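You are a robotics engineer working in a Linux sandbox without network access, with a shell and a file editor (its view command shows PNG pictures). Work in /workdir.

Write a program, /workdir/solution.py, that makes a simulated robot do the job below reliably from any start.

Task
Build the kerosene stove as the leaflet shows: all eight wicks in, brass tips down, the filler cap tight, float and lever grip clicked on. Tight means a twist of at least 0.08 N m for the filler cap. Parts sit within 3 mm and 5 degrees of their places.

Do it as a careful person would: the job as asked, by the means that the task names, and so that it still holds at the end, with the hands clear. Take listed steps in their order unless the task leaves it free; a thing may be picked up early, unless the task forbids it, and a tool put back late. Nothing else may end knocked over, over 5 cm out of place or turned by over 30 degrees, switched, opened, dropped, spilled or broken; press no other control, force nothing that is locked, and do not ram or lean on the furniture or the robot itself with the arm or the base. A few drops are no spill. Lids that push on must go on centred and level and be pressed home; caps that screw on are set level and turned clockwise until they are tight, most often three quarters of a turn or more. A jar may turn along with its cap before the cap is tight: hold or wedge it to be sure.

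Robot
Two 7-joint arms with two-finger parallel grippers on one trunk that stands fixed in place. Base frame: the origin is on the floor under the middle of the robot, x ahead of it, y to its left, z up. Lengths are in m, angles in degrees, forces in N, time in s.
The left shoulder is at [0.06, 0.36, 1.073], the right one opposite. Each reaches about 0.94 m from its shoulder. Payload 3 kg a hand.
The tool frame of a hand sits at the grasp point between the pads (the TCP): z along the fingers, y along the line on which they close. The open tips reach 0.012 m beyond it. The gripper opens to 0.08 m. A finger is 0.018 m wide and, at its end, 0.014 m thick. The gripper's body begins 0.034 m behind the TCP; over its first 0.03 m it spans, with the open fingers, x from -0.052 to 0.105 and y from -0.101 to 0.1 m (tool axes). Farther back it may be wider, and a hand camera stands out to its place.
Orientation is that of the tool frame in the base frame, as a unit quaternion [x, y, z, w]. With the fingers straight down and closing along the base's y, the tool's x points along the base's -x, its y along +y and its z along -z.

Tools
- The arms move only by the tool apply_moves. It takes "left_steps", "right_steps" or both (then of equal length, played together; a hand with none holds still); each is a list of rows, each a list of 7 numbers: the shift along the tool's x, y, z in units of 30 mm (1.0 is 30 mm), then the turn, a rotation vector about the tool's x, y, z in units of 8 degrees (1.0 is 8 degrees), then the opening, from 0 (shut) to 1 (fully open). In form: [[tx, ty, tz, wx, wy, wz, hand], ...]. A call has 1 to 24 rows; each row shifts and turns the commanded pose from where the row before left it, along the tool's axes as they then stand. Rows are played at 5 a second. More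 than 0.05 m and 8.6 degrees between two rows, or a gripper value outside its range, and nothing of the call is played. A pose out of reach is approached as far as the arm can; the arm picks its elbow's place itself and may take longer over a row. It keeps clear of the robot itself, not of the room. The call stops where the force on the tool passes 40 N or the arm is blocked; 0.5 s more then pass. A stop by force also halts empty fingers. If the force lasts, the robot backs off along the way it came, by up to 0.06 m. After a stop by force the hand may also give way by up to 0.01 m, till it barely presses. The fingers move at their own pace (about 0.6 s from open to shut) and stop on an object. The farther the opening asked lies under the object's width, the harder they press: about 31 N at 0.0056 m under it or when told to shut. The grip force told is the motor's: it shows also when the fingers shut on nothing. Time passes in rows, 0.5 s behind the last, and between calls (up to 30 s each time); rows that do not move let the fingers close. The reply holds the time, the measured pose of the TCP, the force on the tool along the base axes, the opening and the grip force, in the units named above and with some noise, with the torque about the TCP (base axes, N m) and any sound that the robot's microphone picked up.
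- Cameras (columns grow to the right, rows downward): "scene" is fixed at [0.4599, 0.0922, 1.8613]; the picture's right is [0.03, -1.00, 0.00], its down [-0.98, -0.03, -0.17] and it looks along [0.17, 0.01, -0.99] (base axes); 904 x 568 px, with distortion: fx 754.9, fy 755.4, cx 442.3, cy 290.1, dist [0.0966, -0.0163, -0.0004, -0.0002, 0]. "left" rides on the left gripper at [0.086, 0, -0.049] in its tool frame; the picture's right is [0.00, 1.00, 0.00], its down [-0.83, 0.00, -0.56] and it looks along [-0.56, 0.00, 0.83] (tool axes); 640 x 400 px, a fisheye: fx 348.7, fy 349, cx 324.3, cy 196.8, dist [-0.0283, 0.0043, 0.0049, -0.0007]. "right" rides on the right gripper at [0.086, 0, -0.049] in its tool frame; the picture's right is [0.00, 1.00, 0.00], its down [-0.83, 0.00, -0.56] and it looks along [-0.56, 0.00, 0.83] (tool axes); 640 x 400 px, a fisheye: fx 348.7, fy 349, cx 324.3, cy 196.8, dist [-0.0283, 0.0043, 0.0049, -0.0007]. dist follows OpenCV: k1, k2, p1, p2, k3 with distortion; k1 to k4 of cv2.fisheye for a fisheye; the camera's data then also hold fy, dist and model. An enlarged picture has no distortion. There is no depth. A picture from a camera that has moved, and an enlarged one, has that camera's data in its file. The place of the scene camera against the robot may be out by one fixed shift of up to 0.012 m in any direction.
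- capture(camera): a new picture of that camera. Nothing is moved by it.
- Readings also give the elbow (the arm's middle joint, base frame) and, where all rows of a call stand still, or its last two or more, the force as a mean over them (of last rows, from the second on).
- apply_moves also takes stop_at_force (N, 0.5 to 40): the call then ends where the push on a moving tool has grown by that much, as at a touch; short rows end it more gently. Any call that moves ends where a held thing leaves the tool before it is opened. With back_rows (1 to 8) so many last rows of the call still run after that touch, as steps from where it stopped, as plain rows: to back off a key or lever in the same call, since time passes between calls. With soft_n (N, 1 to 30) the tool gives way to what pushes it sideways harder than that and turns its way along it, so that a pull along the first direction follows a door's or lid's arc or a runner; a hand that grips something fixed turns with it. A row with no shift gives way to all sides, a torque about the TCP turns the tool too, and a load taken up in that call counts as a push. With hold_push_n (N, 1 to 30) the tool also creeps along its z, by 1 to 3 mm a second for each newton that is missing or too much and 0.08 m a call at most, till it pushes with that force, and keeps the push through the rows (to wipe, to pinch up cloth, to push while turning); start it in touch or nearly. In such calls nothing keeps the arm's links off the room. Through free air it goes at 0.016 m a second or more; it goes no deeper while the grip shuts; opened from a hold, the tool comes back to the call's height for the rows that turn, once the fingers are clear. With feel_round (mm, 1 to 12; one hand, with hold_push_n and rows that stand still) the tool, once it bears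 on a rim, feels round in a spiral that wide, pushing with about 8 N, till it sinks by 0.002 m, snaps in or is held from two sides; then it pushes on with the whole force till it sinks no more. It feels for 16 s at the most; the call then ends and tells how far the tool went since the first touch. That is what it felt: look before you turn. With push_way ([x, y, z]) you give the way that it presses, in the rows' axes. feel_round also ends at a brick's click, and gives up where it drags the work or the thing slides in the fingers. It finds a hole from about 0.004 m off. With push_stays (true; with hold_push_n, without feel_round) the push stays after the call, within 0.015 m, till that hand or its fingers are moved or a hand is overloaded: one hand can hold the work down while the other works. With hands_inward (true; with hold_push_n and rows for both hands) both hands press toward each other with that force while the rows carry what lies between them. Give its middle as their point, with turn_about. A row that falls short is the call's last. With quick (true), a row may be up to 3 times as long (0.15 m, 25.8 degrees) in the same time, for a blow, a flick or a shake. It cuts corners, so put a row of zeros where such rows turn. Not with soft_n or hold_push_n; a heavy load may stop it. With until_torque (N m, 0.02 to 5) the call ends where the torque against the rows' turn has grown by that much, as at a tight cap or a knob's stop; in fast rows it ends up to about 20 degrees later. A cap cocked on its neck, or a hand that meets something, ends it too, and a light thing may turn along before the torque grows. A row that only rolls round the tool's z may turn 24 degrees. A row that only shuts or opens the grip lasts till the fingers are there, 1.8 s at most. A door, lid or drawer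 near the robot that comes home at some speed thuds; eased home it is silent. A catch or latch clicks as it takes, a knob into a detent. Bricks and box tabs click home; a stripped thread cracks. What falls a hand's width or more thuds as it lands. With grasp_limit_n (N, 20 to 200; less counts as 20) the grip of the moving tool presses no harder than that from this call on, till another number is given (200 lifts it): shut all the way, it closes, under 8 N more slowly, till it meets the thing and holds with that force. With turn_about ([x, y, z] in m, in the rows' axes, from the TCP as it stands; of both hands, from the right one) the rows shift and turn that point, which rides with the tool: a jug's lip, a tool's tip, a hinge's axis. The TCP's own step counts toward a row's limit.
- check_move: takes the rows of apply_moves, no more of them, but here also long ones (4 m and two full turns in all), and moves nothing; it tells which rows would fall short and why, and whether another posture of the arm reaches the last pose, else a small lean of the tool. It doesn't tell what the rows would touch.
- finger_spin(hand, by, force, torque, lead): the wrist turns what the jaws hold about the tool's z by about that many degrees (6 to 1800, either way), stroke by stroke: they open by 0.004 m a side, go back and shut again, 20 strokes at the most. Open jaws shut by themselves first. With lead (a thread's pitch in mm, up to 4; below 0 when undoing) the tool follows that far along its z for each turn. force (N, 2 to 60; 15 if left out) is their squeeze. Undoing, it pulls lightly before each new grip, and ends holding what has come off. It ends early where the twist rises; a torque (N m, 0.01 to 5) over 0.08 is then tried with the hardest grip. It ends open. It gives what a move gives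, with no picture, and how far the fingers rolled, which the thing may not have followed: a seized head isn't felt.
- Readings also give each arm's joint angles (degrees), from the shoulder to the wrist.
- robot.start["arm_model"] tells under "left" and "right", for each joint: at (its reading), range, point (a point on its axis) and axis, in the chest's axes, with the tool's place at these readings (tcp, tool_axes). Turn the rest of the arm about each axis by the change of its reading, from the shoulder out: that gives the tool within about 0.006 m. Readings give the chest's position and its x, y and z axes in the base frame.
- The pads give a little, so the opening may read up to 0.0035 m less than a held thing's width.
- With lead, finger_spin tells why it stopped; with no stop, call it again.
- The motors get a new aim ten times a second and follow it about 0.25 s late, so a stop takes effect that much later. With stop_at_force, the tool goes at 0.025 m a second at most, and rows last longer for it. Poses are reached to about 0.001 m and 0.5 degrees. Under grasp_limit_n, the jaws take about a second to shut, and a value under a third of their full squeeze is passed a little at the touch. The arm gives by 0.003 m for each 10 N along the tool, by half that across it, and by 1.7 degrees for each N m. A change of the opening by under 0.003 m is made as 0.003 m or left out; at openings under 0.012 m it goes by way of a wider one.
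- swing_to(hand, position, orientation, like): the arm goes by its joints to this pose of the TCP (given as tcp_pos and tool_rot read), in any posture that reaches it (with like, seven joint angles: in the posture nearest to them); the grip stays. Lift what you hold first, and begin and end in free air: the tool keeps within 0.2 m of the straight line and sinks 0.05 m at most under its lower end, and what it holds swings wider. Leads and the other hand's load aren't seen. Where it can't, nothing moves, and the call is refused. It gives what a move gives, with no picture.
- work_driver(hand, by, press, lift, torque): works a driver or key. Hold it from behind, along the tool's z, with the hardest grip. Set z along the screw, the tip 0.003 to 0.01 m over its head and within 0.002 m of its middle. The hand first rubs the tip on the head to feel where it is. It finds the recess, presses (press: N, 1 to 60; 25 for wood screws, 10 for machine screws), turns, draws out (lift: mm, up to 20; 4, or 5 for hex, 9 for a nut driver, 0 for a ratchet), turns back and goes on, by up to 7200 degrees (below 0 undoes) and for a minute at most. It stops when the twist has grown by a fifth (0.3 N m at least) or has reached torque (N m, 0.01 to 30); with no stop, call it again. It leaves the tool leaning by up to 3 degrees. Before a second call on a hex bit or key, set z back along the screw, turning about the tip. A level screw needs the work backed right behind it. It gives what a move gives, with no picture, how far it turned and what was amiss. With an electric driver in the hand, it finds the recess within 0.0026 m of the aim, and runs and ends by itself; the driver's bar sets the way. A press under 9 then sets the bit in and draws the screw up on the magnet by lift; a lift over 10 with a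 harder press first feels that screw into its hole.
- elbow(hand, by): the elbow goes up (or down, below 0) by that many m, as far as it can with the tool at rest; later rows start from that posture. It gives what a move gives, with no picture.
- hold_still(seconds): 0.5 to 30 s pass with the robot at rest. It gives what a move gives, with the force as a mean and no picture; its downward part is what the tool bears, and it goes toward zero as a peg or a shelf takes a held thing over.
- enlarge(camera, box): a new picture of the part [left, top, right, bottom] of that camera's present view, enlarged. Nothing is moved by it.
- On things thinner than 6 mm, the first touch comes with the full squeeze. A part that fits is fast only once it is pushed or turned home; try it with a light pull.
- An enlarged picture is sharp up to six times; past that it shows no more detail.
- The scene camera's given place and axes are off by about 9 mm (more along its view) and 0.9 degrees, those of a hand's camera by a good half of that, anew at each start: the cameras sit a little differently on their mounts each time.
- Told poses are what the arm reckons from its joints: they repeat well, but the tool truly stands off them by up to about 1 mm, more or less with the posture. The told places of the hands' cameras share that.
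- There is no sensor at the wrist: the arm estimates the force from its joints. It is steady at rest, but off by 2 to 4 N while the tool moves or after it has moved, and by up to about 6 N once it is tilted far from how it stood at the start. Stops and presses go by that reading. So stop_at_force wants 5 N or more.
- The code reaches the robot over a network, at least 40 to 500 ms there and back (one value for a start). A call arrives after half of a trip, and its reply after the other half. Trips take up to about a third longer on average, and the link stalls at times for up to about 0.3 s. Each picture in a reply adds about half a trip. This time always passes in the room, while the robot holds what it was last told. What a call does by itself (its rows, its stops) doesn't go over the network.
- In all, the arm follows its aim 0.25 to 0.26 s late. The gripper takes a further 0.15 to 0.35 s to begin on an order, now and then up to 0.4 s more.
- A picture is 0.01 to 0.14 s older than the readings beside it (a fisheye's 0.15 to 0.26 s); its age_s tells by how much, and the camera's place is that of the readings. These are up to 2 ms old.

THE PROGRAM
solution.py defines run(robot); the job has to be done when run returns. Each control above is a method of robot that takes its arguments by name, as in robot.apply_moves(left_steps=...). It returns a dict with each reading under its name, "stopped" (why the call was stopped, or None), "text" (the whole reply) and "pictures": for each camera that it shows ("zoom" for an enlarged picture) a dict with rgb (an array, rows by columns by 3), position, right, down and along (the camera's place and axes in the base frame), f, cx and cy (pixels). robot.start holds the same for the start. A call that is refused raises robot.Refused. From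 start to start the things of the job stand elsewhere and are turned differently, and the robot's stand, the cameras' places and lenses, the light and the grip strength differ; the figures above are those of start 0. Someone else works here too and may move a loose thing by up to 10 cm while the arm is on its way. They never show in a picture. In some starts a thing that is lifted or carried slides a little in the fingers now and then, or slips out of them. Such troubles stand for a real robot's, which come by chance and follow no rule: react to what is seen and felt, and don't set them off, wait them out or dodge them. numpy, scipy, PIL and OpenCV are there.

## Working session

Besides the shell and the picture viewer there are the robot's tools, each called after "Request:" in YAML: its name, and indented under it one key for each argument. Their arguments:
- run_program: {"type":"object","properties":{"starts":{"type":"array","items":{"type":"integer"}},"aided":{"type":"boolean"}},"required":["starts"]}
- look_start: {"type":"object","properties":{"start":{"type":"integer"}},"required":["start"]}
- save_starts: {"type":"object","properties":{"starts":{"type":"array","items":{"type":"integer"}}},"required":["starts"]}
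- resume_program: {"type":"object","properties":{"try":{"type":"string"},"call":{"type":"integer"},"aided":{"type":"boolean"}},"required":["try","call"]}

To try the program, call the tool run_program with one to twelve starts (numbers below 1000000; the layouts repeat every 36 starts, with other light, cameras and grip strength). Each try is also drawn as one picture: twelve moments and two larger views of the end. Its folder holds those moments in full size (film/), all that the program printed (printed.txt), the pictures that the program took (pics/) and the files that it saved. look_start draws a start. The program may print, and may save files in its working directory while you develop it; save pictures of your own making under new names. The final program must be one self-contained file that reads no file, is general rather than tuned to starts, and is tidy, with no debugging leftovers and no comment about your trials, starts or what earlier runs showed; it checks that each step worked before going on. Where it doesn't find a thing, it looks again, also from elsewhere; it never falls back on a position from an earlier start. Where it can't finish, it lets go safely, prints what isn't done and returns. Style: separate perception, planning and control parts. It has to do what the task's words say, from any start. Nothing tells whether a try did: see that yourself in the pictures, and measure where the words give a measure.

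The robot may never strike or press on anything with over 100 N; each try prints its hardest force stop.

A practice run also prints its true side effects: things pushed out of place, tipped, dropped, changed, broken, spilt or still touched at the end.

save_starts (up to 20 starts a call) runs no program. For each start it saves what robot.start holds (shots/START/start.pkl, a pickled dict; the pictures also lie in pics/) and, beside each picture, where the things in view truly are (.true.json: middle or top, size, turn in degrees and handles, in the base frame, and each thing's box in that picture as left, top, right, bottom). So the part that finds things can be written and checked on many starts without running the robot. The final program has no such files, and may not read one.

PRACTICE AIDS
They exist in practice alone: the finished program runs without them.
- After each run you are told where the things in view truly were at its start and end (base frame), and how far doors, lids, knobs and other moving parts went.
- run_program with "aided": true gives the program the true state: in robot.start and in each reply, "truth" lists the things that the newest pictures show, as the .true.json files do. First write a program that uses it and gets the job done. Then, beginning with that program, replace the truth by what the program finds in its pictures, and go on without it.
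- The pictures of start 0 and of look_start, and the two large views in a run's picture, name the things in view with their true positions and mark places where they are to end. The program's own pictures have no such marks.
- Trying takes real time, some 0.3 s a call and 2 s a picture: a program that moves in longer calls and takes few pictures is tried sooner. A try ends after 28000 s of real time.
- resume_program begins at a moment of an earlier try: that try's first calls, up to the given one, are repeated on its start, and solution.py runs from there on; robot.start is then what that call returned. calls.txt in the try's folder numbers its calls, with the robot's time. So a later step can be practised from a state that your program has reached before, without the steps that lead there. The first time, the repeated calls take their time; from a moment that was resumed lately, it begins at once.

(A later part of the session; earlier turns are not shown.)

```bash
cd /workdir && cat src/b_shapes.py src/f_planner.py
```

```text
# ======================================================================================
# The things: their shapes (mm), their seats on the tank and where to hold them
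# ======================================================================================

def tube(inside, outside, foot, top, at=(0, 0)):
    return Turned([(inside, foot), (outside, foot), (outside, top), (inside, top)], at)


def place(at, height):
    return shift(at[0] * MM, at[1] * MM, height * MM)


WICK_TUBES = [polar(42, 22.5 + 45 * k) for k in range(8)]
LEG_ANGLES = (0, 120, 240)
LEG_SOCKETS = [polar(85.7, a) for a in LEG_ANGLES]
NECK, FLOAT_SOCKET, LEVER_PIN = polar(84, 180), polar(84, -60), polar(114.1, 60)
RACK_HOLES = list(zip(*grid((-19, 19), (-57, -19, 19, 57))))

TANK = Shape([
    Turned([(0, 0), (99, 0), (99, 51.5), (0, 51.5)], faint=(1,)),
    Turned([(0, 50), (70.1, 50), (70.1, 58.4), (60.7, 58.4), (60.7, 65.5), (48.5, 65.5), (48.5, 72.5),
            (28.1, 72.5), (28.1, 79.5), (0, 79.5)], faint=(1, 3, 5, 7)),
    *[tube(5.24, 6.4, 72, 84.5, at) for at in WICK_TUBES],
    *[tube(6.6, 8.4, 50, 59.6, at) for at in LEG_SOCKETS],
    tube(8.1, 9.6, 50, 63.6, NECK), tube(7.6, 9.85, 50, 64.3, FLOAT_SOCKET), tube(0, 3, 58, 69.3, LEVER_PIN),
    Block((70, 121), (-6, 6), (55, 58), yaw=60)])
RACK = Shape([Block((-34, 34), (-74, 74), (0, 45.3))], tint=(1, 1.5, 1.5))
MAT_THICKNESS, TALLEST = 10.6 * MM, 0.15
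MAT = Shape([Block((-170, 170), (-439, 439), (-0.2, 0))], tint=(1, 1.5, 1.5))
LEAFLET_ROOM = Shape([Block((x, 600), (-700, 700), (0, 1.75 * (x - 170))) for x in range(185, 336, 25)])

WICK = Shape([Turned([(0, 0), (1.8, 0), (3.5, 5), (3.5, 91.7), (0, 91.7)], blunt=(1, 2))])
GRIP = Shape([Turned([(0, 14), (3.4, 14), (3.4, 1.3), (4.3, 0), (8.4, 0), (11.5, 4.6), (11.5, 19), (7.9, 23), (0, 23)],
                     faint=(1,), blunt=(5, 6))], tint=(0.5, 2, 0))
FLOAT = Shape([Turned([(0, 0), (4.9, 0), (6, 2.2), (6, 9.9), (11, 9.9), (11, 13.8), (0, 13.8)],
                      faint=(3,), blunt=(1, 2, 4, 5)),
               Turned([(0, 13.8), (10, 13.8), (10, 24), (7, 27.7), (0, 27.7)], blunt=(2, 3), clear=True),
               Turned([(0, 20.5), (4.5, 20.5), (3.6, 24), (0, 24)], blunt=(1, 2))], tint=(1, 1.5, 0.5))
CAP = Shape([Turned([(0, 11), (11.3, 11), (11.3, 1.9), (12.4, 0), (15, 0), (15, 13), (14.2, 14), (0, 14)],
                    faint=(1,))], tint=(1, 1, 1.5))
THREAD_LENGTH, THREAD_DEGREES = 4 * MM, 720
INNER = Shape([tube(30.3, 32.4, 0, 90)])
OUTER = Shape([tube(50.3, 52.5, 0, 87)])
JACKET = Shape([tube(63.0, 65.2, 0, 82)])
PLATE = Shape([Turned([(0, 0), (28, 0), (30, 4.3), (30, 6), (37, 6), (37, 7.8), (7, 9.7), (7, 20), (0, 20)])])
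STAND = Shape([tube(76, 92.8, 118.7, 123.2), *[tube(0, 4.5, 0, 118.7, at) for at in LEG_SOCKETS],
               *[Block((46.7, 91.8), (-2.3, 2.3), (123.2, 139.8), yaw=a) for a in LEG_ANGLES]], tint=(1, 0.3, 0.3))


def fingers(width, stroke=0.0):
    """The two fingers in the tool frame, with the room that they take in shutting by `stroke`."""
    gap, shut = width / MM / 2, (width - stroke) / MM / 2
    steps = [(0, 14.5, -6.5, 12), (8, 19, -12, -6.5), (8, 24, -17.5, -12), (8, 28, -34, -17.5)]
    return Shape([Block((-9.3, 9.3), (side * (shut + inner), side * (gap + outer)), (back, front))
                  for side in (-1, 1) for inner, outer, back, front in steps])


PALM = Shape([Block((-half, half), (-101, 101), (back, front))
              for half, back, front in ((22, -48, -34), (25, -62, -48), (28, -77, -62), (32, -125, -77))])
WRIST = Shape([Block((-52, -22), (-21, 21), (-90, -43)), Block((71, 101), (-17, 17), (-65, -37), pitch=-34),
               Block((30, 70), (-15, 15), (-95, -55)), tube(0, 46, -280, -125)])
PAD_EDGES = [((8.7, 40.8, 9.7), (8.7, 52.5, 9.7)), ((8.7, 49.5, -4.6), (8.7, 49.5, 8.4)),
             ((8.7, 54.45, -3.6), (8.7, 54.45, 7.4)), ((8.7, 41, -5.4), (8.7, 47.5, -5.4)),
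             ((-8.7, 40.8, -5.6), (-8.7, 47.5, -5.6)), ((-8, 48.4, -5.6), (7, 48.4, -5.6)),
             ((-8.7, 40.15, -5.1), (-8.7, 40.15, 0.4))]
PADS = Shape([Wire(*np.multiply(ends, (1, side, 1))) for side in (-1, 1) for ends in PAD_EDGES], tint=(1, 0.3, 0.3))
FULL_WIDTH, TIP, PAD_HALF, PAD_MIDDLE = 0.08, 12 * MM, 9.3 * MM, 2.75 * MM


@dataclass
class Kind:
    """A kind of part. Lengths are in mm, heights from the part's foot."""
    step: int               # its number in the leaflet
    name: str
    shape: Shape
    seats: list             # its places, in the tank's frame
    lows: tuple             # how far down the fingertips come, the best first
    width: float            # its thickness between the pads
    play: tuple             # how much wider the jaws open to come round it, and to let it go
    drops: tuple            # the heights over its seat from which it may be let go, the best first
    wall: float = 0         # how far from its axis it is held
    sides: int = 0          # how many ways round it fits; 0 for any
    cues: tuple = ()        # the mixes of brightness, redness and yellowness that show a small part or a wick's tip
    colour: tuple = ()      # a small part's own redness and yellowness
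    fixing: str = ""        # what is done to it on its seat
    carrier: str = ""       # the part that it sits on, if not the tank


RED, DARK, YELLOW, BRASS, WHITE = (0, 1, -0.3), (-1, 0, 0), (0, 0, 1), (0.2, -1.8, 1), (1, 0, -0.7)
KINDS = [
    Kind(2, "lever grip", GRIP, [place(LEVER_PIN, 58.1)], (5, 11), 23, (14, 10), (1.8, 5),
         cues=(RED,), colour=(0.9, 0.55), fixing="click"),
    Kind(2, "float", FLOAT, [place(FLOAT_SOCKET, 54.8)], (14.5,), 20.4, (14, 10), (2.6,),
         cues=(RED, DARK), colour=(0.07, 0.09), fixing="click"),
    Kind(2, "filler cap", CAP, [place(NECK, 53.6)], (3.2, 6), 30, (12, 6), (4.3,),
         cues=(BRASS, YELLOW), colour=(0.28, 0.88), fixing="screw"),
    Kind(3, "wick", WICK, [place(at, 8.4) for at in WICK_TUBES], (76,), 7, (13, 10), (30, 40, 50),
         cues=(YELLOW,)),
    Kind(4, "inner sleeve", INNER, [place((0, 0), 72.4)], (71,), 65, (15, 10), (1.5,)),
    Kind(5, "outer sleeve", OUTER, [place((0, 0), 65.4)], (78,), 2.2, (12, 4), (4.5, 6, 9, 13), wall=51.4),
    Kind(6, "heat jacket", JACKET, [place((0, 0), 58.4)], (72,), 2.2, (12, 5), (20, 23, 26), wall=64.1),
    Kind(7, "flame plate", PLATE, [place((0, 0), 156.4)], (10.5,), 14, (14, 10), (1.5,), carrier="inner sleeve"),
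    Kind(8, "pot stand", STAND, [place((0, 0), 52.4)], (119,), 46.1, (14, 10), (2,), wall=69.75, sides=3)]


Option = namedtuple("Option", "cost arm pose joints index")
Transfer = namedtuple("Transfer", "cost arm part source pick grasp target final", defaults=[False])
Shove = namedtuple("Shove", "cost arm part start move width")
TILTS = {side * tilt for side in (1, -1)
         for tilt in (0, 10, 20, 27, 34, 40, 44, 48, 54, 62, 70, 80, 90, 105, 120, 135, 150)}
HEADROOM, PUSH_GAP = 0.06, 4 * MM
HAND_SKIN = np.vstack([PALM.skin(12 * MM), WRIST.skin(14 * MM)])


def rest_pose(hand):
    """Out of the other arm's way, with the camera turned toward the middle of the table."""
    side = 1 if hand == "left" else -1
    return shift(0.44, 0.46 * side, 1.09) @ hand_down(180 - 60 * side, -28)


def grasps(part, tilt, low, upright):
    """Poses of the tool in a part's frame, with the fingers `tilt` degrees off its axis.

    Unless the part is upright they close along its y."""
    kind = part.kind
    spin, side = grid(np.arange(0, 360, 10) if upright else (0, 180), (1, -1) if kind.wall else (1,))
    if kind.sides:
        along_rib = (spin + 90 * side) % (360 // kind.sides) == 0
        spin, side = spin[along_rib], side[along_rib]
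    height = low * MM + PAD_HALF * np.abs(polar(1, tilt)).sum()
    return turn("z", spin) @ shift(0, side * kind.wall * MM, height) @ hand_down(0, tilt) @ shift(z=-PAD_MIDDLE)


def ways_to_hold(part, source, target):
    """The ways of holding a part that is to go from one pose to another, the best first: each a cost and grasps."""
    lows = part.kind.lows if lean(source) < 150 else [part.shape.height / MM - 27]
    ways = [(k, grasps(part, tilt, low, lean(source) < 10)) for tilt in TILTS for k, low in enumerate(lows)]
    if part.small and min(lean(source), lean(target)) > 60:
        end_to_end = turn("y", 90) @ turn("z", [90, -90]) @ shift(z=-PAD_MIDDLE)
        ways += [(0.5, frame(position=part.shape.middle) @ turn("z", tilt) @ end_to_end)
                 for tilt in (0, 12, -12, 24, -24)]
    ways = [(cost, held[(slant(source @ held) < 65) & (slant(target @ held) < 92)]) for cost, held in ways]
    ways = [(cost + (slant(source @ held) + slant(target @ held)).min() / 50, held) for cost, held in ways if len(held)]
    return sorted(ways, key=lambda way: way[0])


def slant(tool):
    """By how many degrees the fingers point off straight down."""
    return 180 - lean(tool)


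def thickness(part, grasp, play=0.0):
    """A part's thickness between the pads when it is held so, with some play (mm) added."""
    return (part.shape.height if abs(grasp[2, 1]) > 0.7 else part.kind.width * MM) + play * MM


def jaws_round(part, grasp, play):
    """The room that the fingers take while they shut on a part from that much play (mm)."""
    return fingers(thickness(part, grasp, play), play * MM)


def pushes(skin, way, width, side):
    """Poses of the tool just behind a thing that is to be pushed toward the heading `way`, and their costs.

    It is pushed by the finger on that `side`, or by both where that is 0."""
    rolls = side * np.array([0, 10, 20, 28]) if side else (-24, -16, -8, 0, 8, 16, 24)
    face, tilt, roll, height = grid((0, 90, 180, 270), (-20, -10, 0, 12, 24, 36, 42, 48), rolls, (0.1, 0.45))
    turns, ahead = hand_down(face, tilt) @ turn("x", roll), carry(turn("z", -way), skin)
    tips = np.vstack([block.skin(4 * MM) for block in fingers(width).solids[::4] if side * block.pose[1, 3] >= 0])
    tips = carry(turns, tips)
    z = ahead[:, 2].min() + np.maximum(height * np.ptp(ahead[:, 2]), 2 * MM) - tips[..., 2].min(1)
    touching = tips[..., 2] + z[:, None] < ahead[:, 2].max()
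    x = ahead[:, 0].min() - PUSH_GAP - np.where(touching, tips[..., 0], -1).max(1)
    y = (ahead[:, 1].min() + ahead[:, 1].max()) / 2 - (tips[..., 1] * touching).sum(1) / touching.sum(1)
    return turn("z", way) @ shift(x, y, z) @ turns, np.abs(tilt) / 40 + np.abs(roll) / 20 + 2 * height + 0.5 * abs(side)


def inside_mat(points, overhang=0):
    """How far inside the mat's edge points lie that are given in its frame."""
    return np.min(MAT.solids[0].half[:2] + [0, overhang] - np.abs(points[:, :2]), 1)


def as_source(part):
    """The poses that a part may be said to have: a round one that is not upright has its y level."""
    if not part.round or lean(part.pose) < 10:
        return part.pose[None]
    spins = np.arange(0, 180, 10) if lean(part.pose) > 170 else [0]
    return with_axis(part.pose[:3, 3], part.pose[:3, 2]) @ turn("z", spins)


def on_its_side(shape):
    """The pose in which a round thing lies along x, with its middle over the origin."""
    skin, poses = shape.skin(), turn("y", np.arange(80, 100.1)) @ frame(position=-shape.middle)
    depths = -carry(poses, skin)[..., 2].min(1)
    return raised(poses[np.argmin(depths)], depths.min())


def seatings(part, seat):
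    """The poses over its seat in which a part may be let go, and their costs."""
    drop, spin = grid(range(len(part.kind.drops)), np.arange(0, 360, 10 if part.round else 360 / part.kind.sides))
    return seat @ shift(z=np.array(part.kind.drops)[drop] * MM) @ turn("z", spin), 0.5 * drop


class Planner:
    """Chooses hands, grasps, viewpoints and routes that keep clear of everything in the scene."""

    def __init__(self, scene, arms):
        self.scene, self.arms = scene, arms
        self.shunned, self.dead_ends = [], []
        self.resting = {a: a.kinematics.bones(a.kinematics.solve(rest_pose(a.hand)[None])[0])[0] for a in arms}

    def crowding(self, poses, jaws, thing=None, held=False, room=1 * MM):
        """The cost of standing at each pose for being near things: infinite where the hand would touch one.

        The fingers may touch `thing`; the rest of the hand only if the thing is held and so moves along."""
        costs, fingertips = np.zeros(len(poses)), jaws.skin(4 * MM)
        for skin, pillars, least, span, weight in (
                (HAND_SKIN, self.scene.pillars(thing if held else None), room + 3.5 * MM, 25 * MM, 3),
                (fingertips, self.scene.obstacles(thing), room, 7 * MM, 1.5),
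                (fingertips, self.scene.ground(), 0.8 * room, 1 * MM, 0)):
            free = np.isfinite(costs)
            gaps = gaps_at(poses[free], skin, pillars, least, least + span)
            costs[free] += np.where(gaps >= least, weight * (1 - (gaps - least) / span) ** 2, np.inf)
        return costs

    def blocked(self, eyes, targets, *ignored):
        """Which of the eyes have something between them and their targets."""
        lines = targets[..., None, :] + np.linspace(0.04, 0.8, 40)[:, None] * (eyes - targets)[:, None]
        return clearance(lines, self.scene.obstacles(*ignored), 2 * MM) < 1.5 * MM

    def working(self, poses, jaws, part, held=False, room=1 * MM):
        """The cost of each pose for working on a part: crowding, and loose things in the camera's way."""
        costs, scene = self.crowding(poses, jaws, part, held, room), self.scene
        free = np.isfinite(costs)
        eyes = carry(raised(poses[free], 0.025), self.arms[0].lens[:3, 3])
        costs[free] += 4 * self.blocked(eyes, poses[free, :3, 3], part, *scene.stove())
        return costs

    def cheapest(self, arm, poses, costs, joints=None, headroom=0.0):
        """The pose that suits an arm best, coming from the given joint angles, or None."""
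        for shunned_arm, pose in self.shunned:
            alike = np.linalg.norm((poses - pose)[:, :3] * [0.1, 0.1, 0.1, 1] * [[1], [1], [0.3]], axis=(1, 2)) < 0.05
            costs = costs + 6 * alike * (shunned_arm is arm)
        usable = np.flatnonzero(np.isfinite(costs))
        if not len(usable):
            return None
        angles, strain = arm.kinematics.solve(poses[usable])
        if headroom:
            strain = np.maximum(strain, arm.kinematics.solve(raised(poses[usable], headroom))[1])
        bones = arm.kinematics.bones(angles)
        other = np.vstack([b for a, b in self.resting.items() if a is not arm])
        apart = np.linalg.norm(bones[:, :, None] - other, axis=3).min((1, 2))
        total = costs[usable] + strain + np.abs(angles - (arm.joints if joints is None else joints)).max(1) / 250
        total[(apart < 0.24) | (clearance(bones[:, :8], self.scene.pillars(), 0.1) < 0.08)] = np.inf
        best = np.argmin(total)
        if not np.isfinite(total[best]):
            return None
        return Option(total[best], arm, poses[usable[best]], angles[best], usable[best])

    def viewpoint(self, target, distance, angle, arms=None, unlike=(), ignored=()):
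        """A pose from which a camera sees the target `angle` degrees off the vertical, and not from the ways
        in `unlike`; None if no hand can."""
        yaw, tilt, aside = grid(np.arange(0, 360, 15), (34, 22, 10, -2, -14), (-18, -6, 6))
        options = []
        for arm in arms or self.arms:
            turned = hand_down(yaw, tilt) @ arm.lens
            sight = (turned @ turn("x", -aside))[:, :3, 2]
            poses = frame(turned[:, :3, :3], target - distance * sight) @ inverse(arm.lens)
            costs = self.crowding(poses, fingers(arm.width), room=15 * MM)
            costs += np.abs(angle_between(sight, -UP) - angle) / 12 + np.abs(aside) / 40
            costs += 4 * self.blocked(target - distance * sight, target, *ignored)
            for way in unlike:
                costs += np.maximum(1.4 * angle - angle_between(sight, way), 0) / 10
            options.append(self.cheapest(arm, poses, costs))
        return best_of(options)

    def picks(self, part, sources, held):
        """Poses of the tool for taking a part at each of the sources by each of the grasps, and their costs."""
        poses, jaws = (sources[:, None] @ held).reshape(-1, 4, 4), jaws_round(part, held[0], part.kind.play[0])
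        tips, lifted, sunk = jaws.skin(6 * MM), np.zeros(len(poses)), np.ones(len(poses), bool)
        beneath = self.scene.ground() if lean(sources[0]) < 60 else self.scene.pillars(part)
        deepest = PAD_HALF * np.abs(polar(1, slant(poses))).sum(0)
        while sunk.any():
            sunk[sunk] = clearance(carry(poses[sunk], tips), beneath, 2 * MM) < 1.2 * MM
            sunk &= lifted < deepest - 2.2 * MM
            poses[sunk], lifted[sunk] = raised(poses[sunk], 0.5 * MM), lifted[sunk] + 0.5 * MM
        return poses, lifted / (4 * MM) + self.working(poses, jaws, part)

    def can_take(self, part):
        """Whether there is room for a hand to take a part in any way."""
        sources = as_source(part)
        return any(np.isfinite(self.picks(part, sources, held)[1]).any()
                   for _, held in ways_to_hold(part, sources[0], sources[0]))

    def placing(self, arm, part, grasp, targets, costs, joints=None, room=1 * MM):
        """The best pose of the tool for setting down a part that it holds so, at one of the targets; or None."""
        poses, jaws = targets @ grasp, jaws_round(part, grasp, part.kind.play[1])
        return self.cheapest(arm, poses, costs + self.working(poses, jaws, part, True, room), joints, HEADROOM)

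    def transfer(self, part, sources, targets, costs):
        """The best way of taking a part from one of the sources to one of the targets, or None."""
        best = None
        for base, held in ways_to_hold(part, sources[0], targets[0]):
            if best and best.cost < base + 1.5:
                break
            arms = [arm for arm in self.arms if len(sources) == 1 or self.placing(arm, part, held[0], targets, costs)]
            poses, pick_costs = self.picks(part, sources, held) if arms else (None, None)
            for arm in arms:
                pick = self.cheapest(arm, poses, base + pick_costs, headroom=HEADROOM)
                if pick and not (best and best.cost < pick.cost):
                    source = sources[pick.index // len(held)]
                    grasp = inverse(source) @ pick.pose
                    put = self.placing(arm, part, grasp, targets, costs, pick.joints)
                    if put:
                        best = best_of([best, Transfer(pick.cost + put.cost, arm, part, source, pick.pose, grasp,
                                                       targets[put.index])])
        return best

    def free_spots(self, part, margin):
        """Points on the mat where a part has that margin all round, and how much room each has."""
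        spots = np.stack(grid(np.arange(-0.15, 0.151, 0.01), np.arange(-0.465, 0.466, 0.015), [0]), 1)
        # Three legs stand firm across the mat's end, but have to keep away from the table's front edge.
        border, overhang = (0.078, 0.11) if part.kind.sides else (0.032, 0)
        spots = carry(self.scene.mat.pose, spots[inside_mat(spots, overhang) > border])
        room = clearance(spots[:, None], self.scene.obstacles(part), 0.15)
        for other in self.scene.things(part):
            room = np.minimum(room, np.linalg.norm((spots - other.middle)[:, :2], axis=1) - other.shape.radius)
        free = room > (part.shape.size if part.lying or part.shape is WICK else part.shape.radius) + margin
        return spots[free], room[free]

    def resting_places(self, part):
        """Poses in which a part can be laid down in the open: on its side, unless it stands and can stand."""
        spots, room = self.free_spots(part, 15 * MM)
        spots = spots[np.argsort(0.05 * np.linalg.norm(spots - self.scene.tank.pose[:3, 3], axis=1) - room)]
        lies = part.lying or part.shape is WICK
        turns = turn("z", np.arange(0, 360, 20)) @ on_its_side(part.shape) if lies else np.eye(4)
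        return (frame(position=spots[spread(spots, 0.045, 16), None]) @ turns).reshape(-1, 4, 4)

    def seat_is_free(self, part):
        scene = self.scene
        loose = scene.obstacles(part, *scene.stove())
        return clearance(carry(scene.seat(part), part.shape.skin()), loose, 4 * MM) > 3 * MM

    def toward_seat(self, part):
        """The transfer of a part to its seat, or else to a place from which it can get there; or None."""
        if lean(part.pose) > 150:
            places = self.resting_places(part)
            return self.transfer(part, as_source(part), raised(places, 4 * MM), 0) if len(places) else None
        if not self.seat_is_free(part):
            return None
        seats = seatings(part, self.scene.seat(part))
        direct = self.transfer(part, as_source(part), *seats)
        if (not direct or direct.cost > 9) and self.can_take(part):
            places = self.resting_places(part)
            for _ in range(3):
                onward = self.transfer(part, places, *seats) if len(places) else None
                if onward is None or direct and direct.cost < onward.cost + 2:
                    break
                spins = turn("z", np.arange(0, 360, 10) if lean(onward.source) < 10 else [0])
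                first = self.transfer(part, as_source(part), raised(onward.source, 1 * MM) @ spins, 0)
                if first:
                    return first
                places = places[np.abs(places - onward.source).max((1, 2)) > 0.06]
        return direct and direct._replace(final=True)

    def out_of_the_way(self, other, busy):
        """The transfer of a standing part to a spot farther from the nearer of the busy points, or None.

        It likes spots far from them and from the small parts that are still loose."""
        spots, room = self.free_spots(other, 12 * MM)
        small = [part.middle for part in self.scene.things(other) if part.small and not part.fitted]
        distances = np.linalg.norm((np.vstack([other.middle, spots])[:, None] - [*busy, *small])[..., :2], axis=2)
        now, *then = distances[:, np.argmin(distances[0, :len(busy)])]
        gain = np.minimum(distances[1:].min(1), 0.3) + 0.3 * np.minimum(room - other.shape.radius, 0.05)
        farther = [k for k in np.argsort(-gain) if then[k] > now + 0.025]
        if not farther:
            return None
        best = np.array(farther)[spread(spots[farther], 0.04, 16)]
        targets = frame(position=spots[best, None] + 1.5 * MM * UP) @ turn("z", np.arange(0, 360, 30))
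        costs = np.repeat(40 * (gain[best[0]] - gain[best]), 12)
        return self.transfer(other, as_source(other), targets.reshape(-1, 4, 4), costs)

    def openness(self, part, points):
        """How much room there is for the hand's body round each point; less where the part was stuck before."""
        radius, angle = grid((0.02, 0.045, 0.07, 0.1), np.arange(0, 360, 20))
        around = points[:, None] * [1, 1, 0] + np.stack([*polar(radius, angle), self.scene.floor + 0.04 + 0 * angle], 1)
        room = (clearance(around[..., None, :], self.scene.obstacles(part), 0.02) / 0.02 * (0.13 - radius)).sum(1)
        return room - sum(np.exp(-np.sum((points - end) ** 2, 1) / 0.035 ** 2) for end in self.dead_ends)

    def shove(self, part):
        """A push with a fingertip that takes a part into more open space, or None."""
        skin, obstacles = carry(part.pose, part.shape.skin(4 * MM)), self.scene.obstacles(part)
        ways, lengths = grid(np.arange(0, 360, 15), (0.02, 0.035, 0.05, 0.07))
        moves = np.stack([*polar(lengths, ways), 0 * ways], 1)
        swept = clearance(skin + np.linspace(0.2, 1, 7)[:, None, None, None] * moves[:, None], obstacles, 2 * MM).min(0)
        inside = inside_mat(carry(inverse(self.scene.mat.pose), part.middle + moves))
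        gain = self.openness(part, part.middle + moves) - self.openness(part, part.middle[None])
        usable = (swept >= clearance(skin, obstacles, 2 * MM) - 0.3 * MM) & (inside > part.shape.size) & (gain > 0.05)
        best = None
        for k in np.flatnonzero(usable)[np.argsort(-gain[usable])]:
            if best and best.cost < 2.5 - 3 * gain[k]:
                break
            for width, side in ((FULL_WIDTH, 1), (FULL_WIDTH, -1), (6 * MM, 0)):
                poses, costs = pushes(skin, ways[k], width, side)
                for share in (0, 1, 0.5, 0.25, 0.75):
                    free = np.isfinite(costs)
                    moved = frame(position=share * (moves[k] + PUSH_GAP * unit(moves[k]))) @ poses[free]
                    costs[free] += self.crowding(moved, fingers(width), part if share else None, held=share > 0) / 5
                for arm in self.arms:
                    push = self.cheapest(arm, poses, costs - 3 * gain[k], headroom=HEADROOM)
                    best = best_of([best, push and Shove(push.cost, arm, part, push.pose, moves[k], width)])
        return best

    def next_move(self, part):
        """The next transfer or shove that gets a part nearer to its seat, if need be by clearing the way; or None."""
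        move = self.toward_seat(part)
        if move:
            return move
        busy = np.array([part.middle, self.scene.seat(part)[:3, 3]])
        gaps = {other: np.linalg.norm((other.middle - busy)[:, :2], axis=1).min() - other.shape.radius
                for other in self.scene.things(part, self.scene.tank, self.scene.rack)
                if not other.fitted and other.shape is not WICK and lean(other.pose) < 10}
        near = [other for other in sorted(gaps, key=gaps.get)[:3] if gaps[other] < 0.13]
        clearings = [move for move in (self.out_of_the_way(other, busy) for other in near) if move]

        def opens(clearing, plan):
            stood, clearing.part.pose = clearing.part.pose, clearing.target
            possible = plan(part)
            clearing.part.pose = stood
            return possible

        move = next((c for c in clearings if opens(c, self.toward_seat)), None)
        if move or not (part.small or part.lying) or part.pose[2, 3] > self.scene.floor + 0.04:
            return move or next(iter(clearings), None)
        move = self.shove(part) or next((c for c in clearings if opens(c, self.shove)), None)
        if not move:
            self.dead_ends.append(part.middle)
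        return move or self.shove(part) or next(iter(clearings), None)

    def poke(self, part, top):
        """The pose in which the tip of the shut fingers bears on the middle of a part's top; or None."""
        yaw, tilt = grid(np.arange(0, 360, 15), (0, 10, -10, 20, -20, 30, -30, 40))
        poses = frame(position=top) @ hand_down(yaw, tilt) @ shift(PAD_HALF * np.sign(tilt), 0, -TIP)
        costs = self.crowding(poses, fingers(0), part) + np.abs(tilt) / 20
        return best_of([self.cheapest(arm, poses, costs, headroom=HEADROOM) for arm in self.arms])

    def stroke(self, part):
        """The longest clockwise turn that a hand can give a part on its seat: where to begin, and the degrees."""
        kind, step, options = part.kind, 5, []
        seat = frame(position=self.scene.seat(part)[:3, 3] + THREAD_LENGTH * UP)
        for tilt in (0, 10, -10, 20, -20):
            poses = seat @ turn("z", np.arange(0, 360, step)) @ grasps(part, tilt, kind.lows[0], True)[0]
            free = np.isfinite(self.crowding(poses, jaws_round(part, np.eye(4), kind.play[1]), part, room=2 * MM))
            for arm in self.arms:
                joints, strain = arm.kinematics.solve(poses)
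                smooth = free & (strain < 2) & (np.abs(joints - np.roll(joints, 1, 0)).max(1) < 25)
                arcs = step * (np.cumprod([np.roll(smooth, k) for k in range(19)], 0).sum(0) - 1)
                costs = np.where(arcs >= 20, abs(tilt) / 5 - arcs / 10, np.inf)
                option = self.cheapest(arm, poses, costs, headroom=HEADROOM)
                options.append((option, arcs[option.index]) if option else None)
            if any(options):
                return min(filter(None, options), key=lambda entry: entry[0].cost)
        return None, 0

    def hover(self, pose, points, pillars, gap):
        """The pose raised so far that the points, which ride on it, are `gap` clear of the pillars."""
        rises = np.arange(0.01, 0.25, 0.003)
        clear = clearance(carry(raised(pose, rises), points), pillars, 2 * gap) >= gap
        return raised(pose, rises[np.argmax(clear)])

    def route(self, arm, goal, stray=0.0):
        """The ways up, across and down to a goal, as low as the things between allow; None if there are none.

        It also clears the loose parts if they have been moved by up to `stray` since they were seen."""
        start, kinematics = arm.pose, arm.kinematics
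        if np.linalg.norm((goal - start)[:2, 3]) < 6 * MM and np.abs(goal - start)[:3, :3].max() < 0.06:
            return None, None, straight(start, goal)
        skin = np.vstack([HAND_SKIN, fingers(arm.width).skin(6 * MM), arm.cargo()])
        pillars = np.vstack([self.scene.pillars(arm.load), *self.scene.strays(stray, arm.load)])
        for level in min(start[2, 3], goal[2, 3]) + np.arange(0, 0.42, 0.012):
            a, b = (raised(p, max(level - p[2, 3], 0)) for p in (start, goal))
            if clearance(carry(np.array([a, b]), skin), pillars, 0.03).min() < 0.018:
                continue
            ends, strain = kinematics.solve(np.array([a, b]))
            curved = jointwise(kinematics, a, b, ends)
            spin = wrapped(np.diff(heading(curved(np.linspace(0, 1, 40)) @ turn("z", 90)))).sum()
            for way in (straight(a, b, spin), curved):
                poses = paced(way, 0.02)
                if (way is curved or kinematics.solve(poses)[1].max() < min(strain.max(), 3) + 0.5) \
                        and clearance(carry(poses, skin), pillars, 0.03).min() >= 0.017:
                    return straight(start, a), way, straight(b, goal)
        return None


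def best_of(options):
    return min((o for o in options if o), key=lambda o: o.cost, default=None)
```

```bash
cd /workdir && grep -n -E "^STROKES|filler cap" runs/032_start1037/log.txt | cut -c1-220; echo; sed -n 207,280p runs/032_start1042/log.txt | grep -v "apply\|enlar" | cut -c1-220; cat src/z_dev.py | sed -n 1,191p
```

```text
55:  STOCK filler cap False
91:VIEWS filler cap [84, 91, 96]
92:FOUND filler cap [0.78, 0.45, 0.78, 0.78, 0.78, 0.78] [0, 180, 0, 0, 0, 0] [489.64, -305.38, 757.15] [true1: err [-0.4, 0.6, -0.9] tilt 0 vs 0.0]
241:MOVE filler cap filler cap right 1.1 -115/0>180/-0 final=True
247:CONFIRM filler cap 0.81 () moved [0.5, 0.9, -0.0] by 0.0 yaw -0.0 [true1: err [0.1, 1.5, -0.9] tilt 0 vs 0.0]
263:HELD filler cap 0.73 (2,) moved [0.1, 0.0, 0.3] by 0.1 yaw -0.0 [true1: err [0.9, 0.5, -0.7] tilt 0 vs 0.2]
271:HELD filler cap 0.73 (2,) moved [-0.0, -0.0, 0.0] by 0.1 yaw -0.0 [true1: err [0.7, 0.5, -0.7] tilt 0 vs 0.1]
284:SEAT filler cap 0.8 (2,) moved [0.2, -0.2, -1.6] by 0.8 yaw 109.9 [true1: err [-0.1, -0.1, -0.7] tilt 0 vs 0.6]
285:DONE filler cap [0.35, -0.02, 3.58] 0.64 False
325:SEAT filler cap 0.78 (2,) moved [0.2, -0.4, -1.2] by 0.4 yaw 0.0 [true1: err [0.1, 0.4, -0.9] tilt 0 vs 0.3]
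326:STROKES 180 [0.51, -0.41, 2.39] 0.28 -0.01 [0.16, 0.11, 0.13]
368:SEAT filler cap 0.79 (2,) moved [-0.9, 0.5, -0.7] by 0.9 yaw 0.0 [true1: err [-1.0, 1.3, -0.6] tilt 0 vs 0.7]
369:STROKES 360 [-0.41, 0.08, 1.67] 0.68 -0.16 [-0.1, -0.18, -0.15]
409:SEAT filler cap 0.79 (2,) moved [0.1, -0.0, -1.0] by 0.1 yaw 0.0 [true1: err [-1.1, 1.1, -0.6] tilt 0 vs 0.7]
410:STROKES 540 [-0.34, 0.04, 0.65] 0.74 -0.12 [-0.11, -0.16, -0.1]
450:SEAT filler cap 0.79 (2,) moved [0.1, -0.0, -0.9] by 0.1 yaw 0.0 [true1: err [-1.1, 1.2, -0.5] tilt 0 vs 0.8]
451:STROKES 720 [-0.29, 0.02, -0.23] 0.82 -0.08 [-0.18, -0.11, -0.07]
491:SEAT filler cap 0.79 (2,) moved [-0.0, -0.0, -0.0] by 0.1 yaw 0.0 [true1: err [-1.0, 1.1, -0.5] tilt 0 vs 0.8]
492:STROKES 900 [-0.3, -0.03, -0.25] 0.77 0.07 [0.1, 0.08, 0.05]
532:SEAT filler cap 0.79 (2,) moved [0.1, 0.1, -0.1] by 0.2 yaw 0.0 [true1: err [-0.9, 0.1, -0.6] tilt 0 vs 0.8]
533:STROKES 1080 [-0.24, 0.06, -0.36] 0.84 0.06 [0.05, 0.02, 0.09]
573:SEAT filler cap 0.79 (2,) moved [-0.1, -0.1, 0.1] by 0.2 yaw -0.0 [true1: err [-1.1, 0.5, -0.5] tilt 0 vs 0.8]
574:STROKES 1260 [-0.31, -0.01, -0.26] 0.82 0.04 [0.03, 0.05, 0.02]

  STOCK wick block 0.83
  STOCK pot stand 0.85
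  STOCK heat jacket 0.82
  STOCK outer sleeve -0.04
  STOCK flame plate 0.84
  STOCK inner sleeve 0.85
  STOCK wick 0.64
  STOCK wick 0.68
  STOCK wick 0.63
  STOCK wick 0.55
  STOCK wick 0.63
  STOCK wick 0.71
  STOCK wick 0.69
  STOCK wick 0.6
  STOCK filler cap 0.55
FOUND outer sleeve [0.88] [0] [683.2, -247.57, 793.65] [true1: err [0.2, -0.6, -0.3] tilt 0 vs 0.0]
MOVE filler cap outer sleeve right 0.5 -50/-0>-50/-0 final=False
CONFIRM outer sleeve 0.84 () moved [0.4, 1.1, 0.0] by 0.0 yaw -0.0 [true1: err [0.6, 0.6, -0.3] tilt 0 vs 0.0]
  LIKELIEST [0.84, 0.84, 0.83]
HELD outer sleeve 0.84 (2,) moved [0.1, -0.6, 0.6] by 0.4 yaw -0.3 [true1: err [0.6, 0.1, -0.5] tilt 0 vs 0.2]
FOUND outer sleeve [0.87] [0] [555.3, -435.17, 793.65] [true1: err [-0.7, -0.2, -0.3] tilt 0 vs 0.0]
MOVE filler cap inner sleeve left 0.7 -30/0>30/0 final=False
CONFIRM inner sleeve 0.82 () moved [-0.4, 0.1, 0.0] by 0.0 yaw -0.0 [true1: err [0.0, -0.2, -0.8] tilt 0 vs 0.0]


# ---------------------------------------------------------------- development only
import os, pickle, time, json, builtins, traceback, sys
cv2.setNumThreads(1)
_LOG = sys.stdout if "OFFLINE" in globals() else open("log.txt", "w")
_REC = []
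TRUTH = {}


def note(*a):
    builtins.print(*a, file=_LOG, flush=True)


def print(*a):
    note("##", *a)
    builtins.print(*a)


def six(p):
    return (untwist(p) * [1e3, 1e3, 1e3, 57.3, 57.3, 57.3]).round(1).tolist()


NAMES = {"wick": "stove wick", "float": "oil float"}


def vs_truth(part, pose):
    seen = TRUTH.get(NAMES.get(part.name, part.name))
    if not seen or pose is None:
        return ""
    m = carry(pose, part.shape.middle)
    t = min(seen[max(seen)], key=lambda t: np.linalg.norm(m - t["centre"]))
    return f"[true{max(seen) - len(_REC) + 1}: err {((m - t['centre']) * 1e3).round(1).tolist()} tilt {t['tilt']} vs {lean(pose):.1f}]"


def tl(p):
    return f"{heading(p):.0f}/{np.degrees(np.arcsin(p[2, 0])):.0f}"


def DBG(*a):
    r = lambda v: np.round(v, 2).tolist()
    if isinstance(a[0], Thing):
        thing, scores, poses = a
        if thing.shape is not WICK or thing.pose is None:
            note("FOUND", thing.name, r(scores), [round(float(lean(p))) for p in poses], None if thing.pose is None else r(thing.middle * 1e3), vs_truth(thing, thing.pose))
    elif a[0] == "calibrated":
        note("CAL", a[1], six(a[2]), six(a[3]), r(a[4] * 1e3), a[5] is not None)
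    elif a[0] in ("confirm", "tank", "held", "seat"):
        thing, pose, value = a[1:4]
        d = "" if pose is None else f"moved {np.round((carry(pose, thing.shape.middle) - thing.middle) * 1e3, 1).tolist()} by {angle_between(pose[:3, 2], thing.pose[:3, 2]):.1f} yaw {wrapped(heading(pose) - heading(thing.pose)):.1f}"
        note(a[0].upper(), thing.name, r(value), a[4:], d, vs_truth(thing, pose))
    elif a[0] == "move":
        m = a[2]
        note("MOVE", a[1].name, m and (f"SHOVE {m.arm.hand} {m.cost:.1f} {r(m.move * 1e3)} {tl(m.start)} w{m.width}" if isinstance(m, Shove) else f"{m.part.name} {m.arm.hand} {m.cost:.1f} {tl(m.pick)}>{tl(m.target @ m.grasp)} final={m.final}"))
    else:
        note(a[0].upper(), *[r(v) if isinstance(v, (np.ndarray, float)) else v for v in a[1:]])


_JOB, _STATE = [], {}
_job_init = Job.__init__


def _init(self, robot):
    _job_init(self, robot)
    _JOB.append(self)


Job.__init__ = _init


def all_things(scene):
    return [scene.tank, scene.rack, scene.mat, *scene.parts]


def snapshot():
    if not _JOB:
        return None
    job = _JOB[-1]
    things = all_things(job.scene)
    return dict(things=[(None if t.pose is None else t.pose.copy(), t.fitted) for t in things], unseen=job.scene.unseen,
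                arms=[(a.mount.copy(), a.offset.copy(), things.index(a.load) if a.load else None, a.grasp, a.lens, a.opening) for a in job.arms])


def restore(job, state):
    things = all_things(job.scene)
    for t, (pose, fitted) in zip(things, state["things"]):
        t.pose, t.fitted, t.placed = pose, fitted, fitted
    job.scene.unseen = state["unseen"]
    for a, (mount, offset, load, grasp, lens, opening) in zip(job.arms, state["arms"]):
        a.mount, a.offset, a.load, a.grasp, a.lens, a.opening = mount, offset, None if load is None else things[load], grasp, lens, opening


_FILE = None if "OFFLINE" in globals() else open("rec.pkl", "wb")


def keep(entry):
    pickle.dump(entry, _FILE)
    _FILE.flush()
    _REC.append(None)


def load_rec(path):
    f, rec = open(path, "rb"), []
    with suppress(EOFError):
        while True:
            entry = pickle.load(f)
            rec += entry if isinstance(entry, list) else [entry]
    return rec


class Tap:
    def __init__(self, robot):
        self._r, self.start, self.Refused, self._t = robot, robot.start, robot.Refused, time.process_time()
        keep(("start", {}, robot.start))

    def __getattr__(self, name):
        def call(**kw):
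            cpu = time.process_time() - self._t
            try:
                r = getattr(self._r, name)(**kw)
            except self.Refused as e:
                note(len(_REC), name, "REFUSED", e)
                keep((name, kw, "refused"))
                raise
            slim = dict(r)
            if r.get("pictures"):
                slim["pictures"] = {k: dict(p, rgb=cv2.imencode(".png", p["rgb"], [cv2.IMWRITE_PNG_COMPRESSION, 1])[1]) for k, p in r["pictures"].items()}
            keep((name, kw, slim))
            _STATE[len(_REC) - 1] = snapshot()
            for t in r.get("truth") or []:
                TRUTH[t["name"]] = {len(_REC): TRUTH.get(t["name"], {}).get(len(_REC), []) + [t]}
            h = kw.get("hand") or kw.get("camera") or ("left" if "left_steps" in kw else "right")
            opts = {k: v for k, v in kw.items() if not k.endswith("_steps") and k not in ("hand", "camera", "position", "orientation", "like", "seconds")}
            text = ""
            if name in ("apply_moves", "swing_to"):
                T = frame(Rotation.from_quat(r[h + "_tool_rot"]).as_matrix(), r[h + "_tcp_pos"])
                text = f"n{len(kw.get(h + '_steps', []))} t{r['t']} {r[h + '_tcp_pos']} yaw{heading(T):.0f} tilt{np.degrees(np.arcsin(T[2, 0])):.0f} q{np.round(r[h + '_joint angles']).astype(int).tolist()} F{r[h + '_wrist_force']} Tz{r[h + '_torque'][2]} w{r[h + '_gripper_width']}"
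            if name == "check_move":
                text = str({k: v for k, v in r.items() if "short" in k})[:400]
            if name != "hold_still" and (name != "check_move" or len(text) > 2):
                note(" ", len(_REC) - 1, name[:5], h[0], opts or "", text, ("STOP " + r["stopped"][:150]) if r.get("stopped") else "", ("HEARD " + str(r["heard"])) if r.get("heard") else "", f"cpu{cpu:.1f}" if cpu > 1 else "")
            self._t = time.process_time()
            return r
        return call


_view_init = View.__init__


def _vinit(self, *a):
    _view_init(self, *a)
    self.index = len(_REC) - 1


View.__init__ = _vinit
_run = run


def resumed(robot, name, call):
    rec = load_rec(f"/workdir/runs/{name}/rec.pkl")
    states = pickle.load(open(f"/workdir/runs/{name}/state.pkl", "rb"))
    now, robot.start = robot.start, rec[0][2]
    _REC[:] = []
    _FILE.seek(0)
    _FILE.truncate()
    for entry in rec[:call + 1]:
        keep(entry)
    _STATE.update({k: v for k, v in states.items() if k <= call})
    job = Job(robot)
    restore(job, states[call])
    while "left_tcp_pos" not in rec[call][2]:
        call -= 1
    for a in job.arms:
        a.read(rec[call][2])
    return job


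def stock_only(self):
    self.lookout.get_bearings()
    self.lookout.take_stock()


def run(robot):
    try:
        _run(Tap(robot))
    except Exception:
        note(traceback.format_exc())
        builtins.print(traceback.format_exc()[-700:])
    finally:
        pickle.dump(_STATE, open("state.pkl", "wb"))
        builtins.print("cpu", round(time.process_time()), "MB", __import__("resource").getrusage(0).ru_maxrss // 1024)
```

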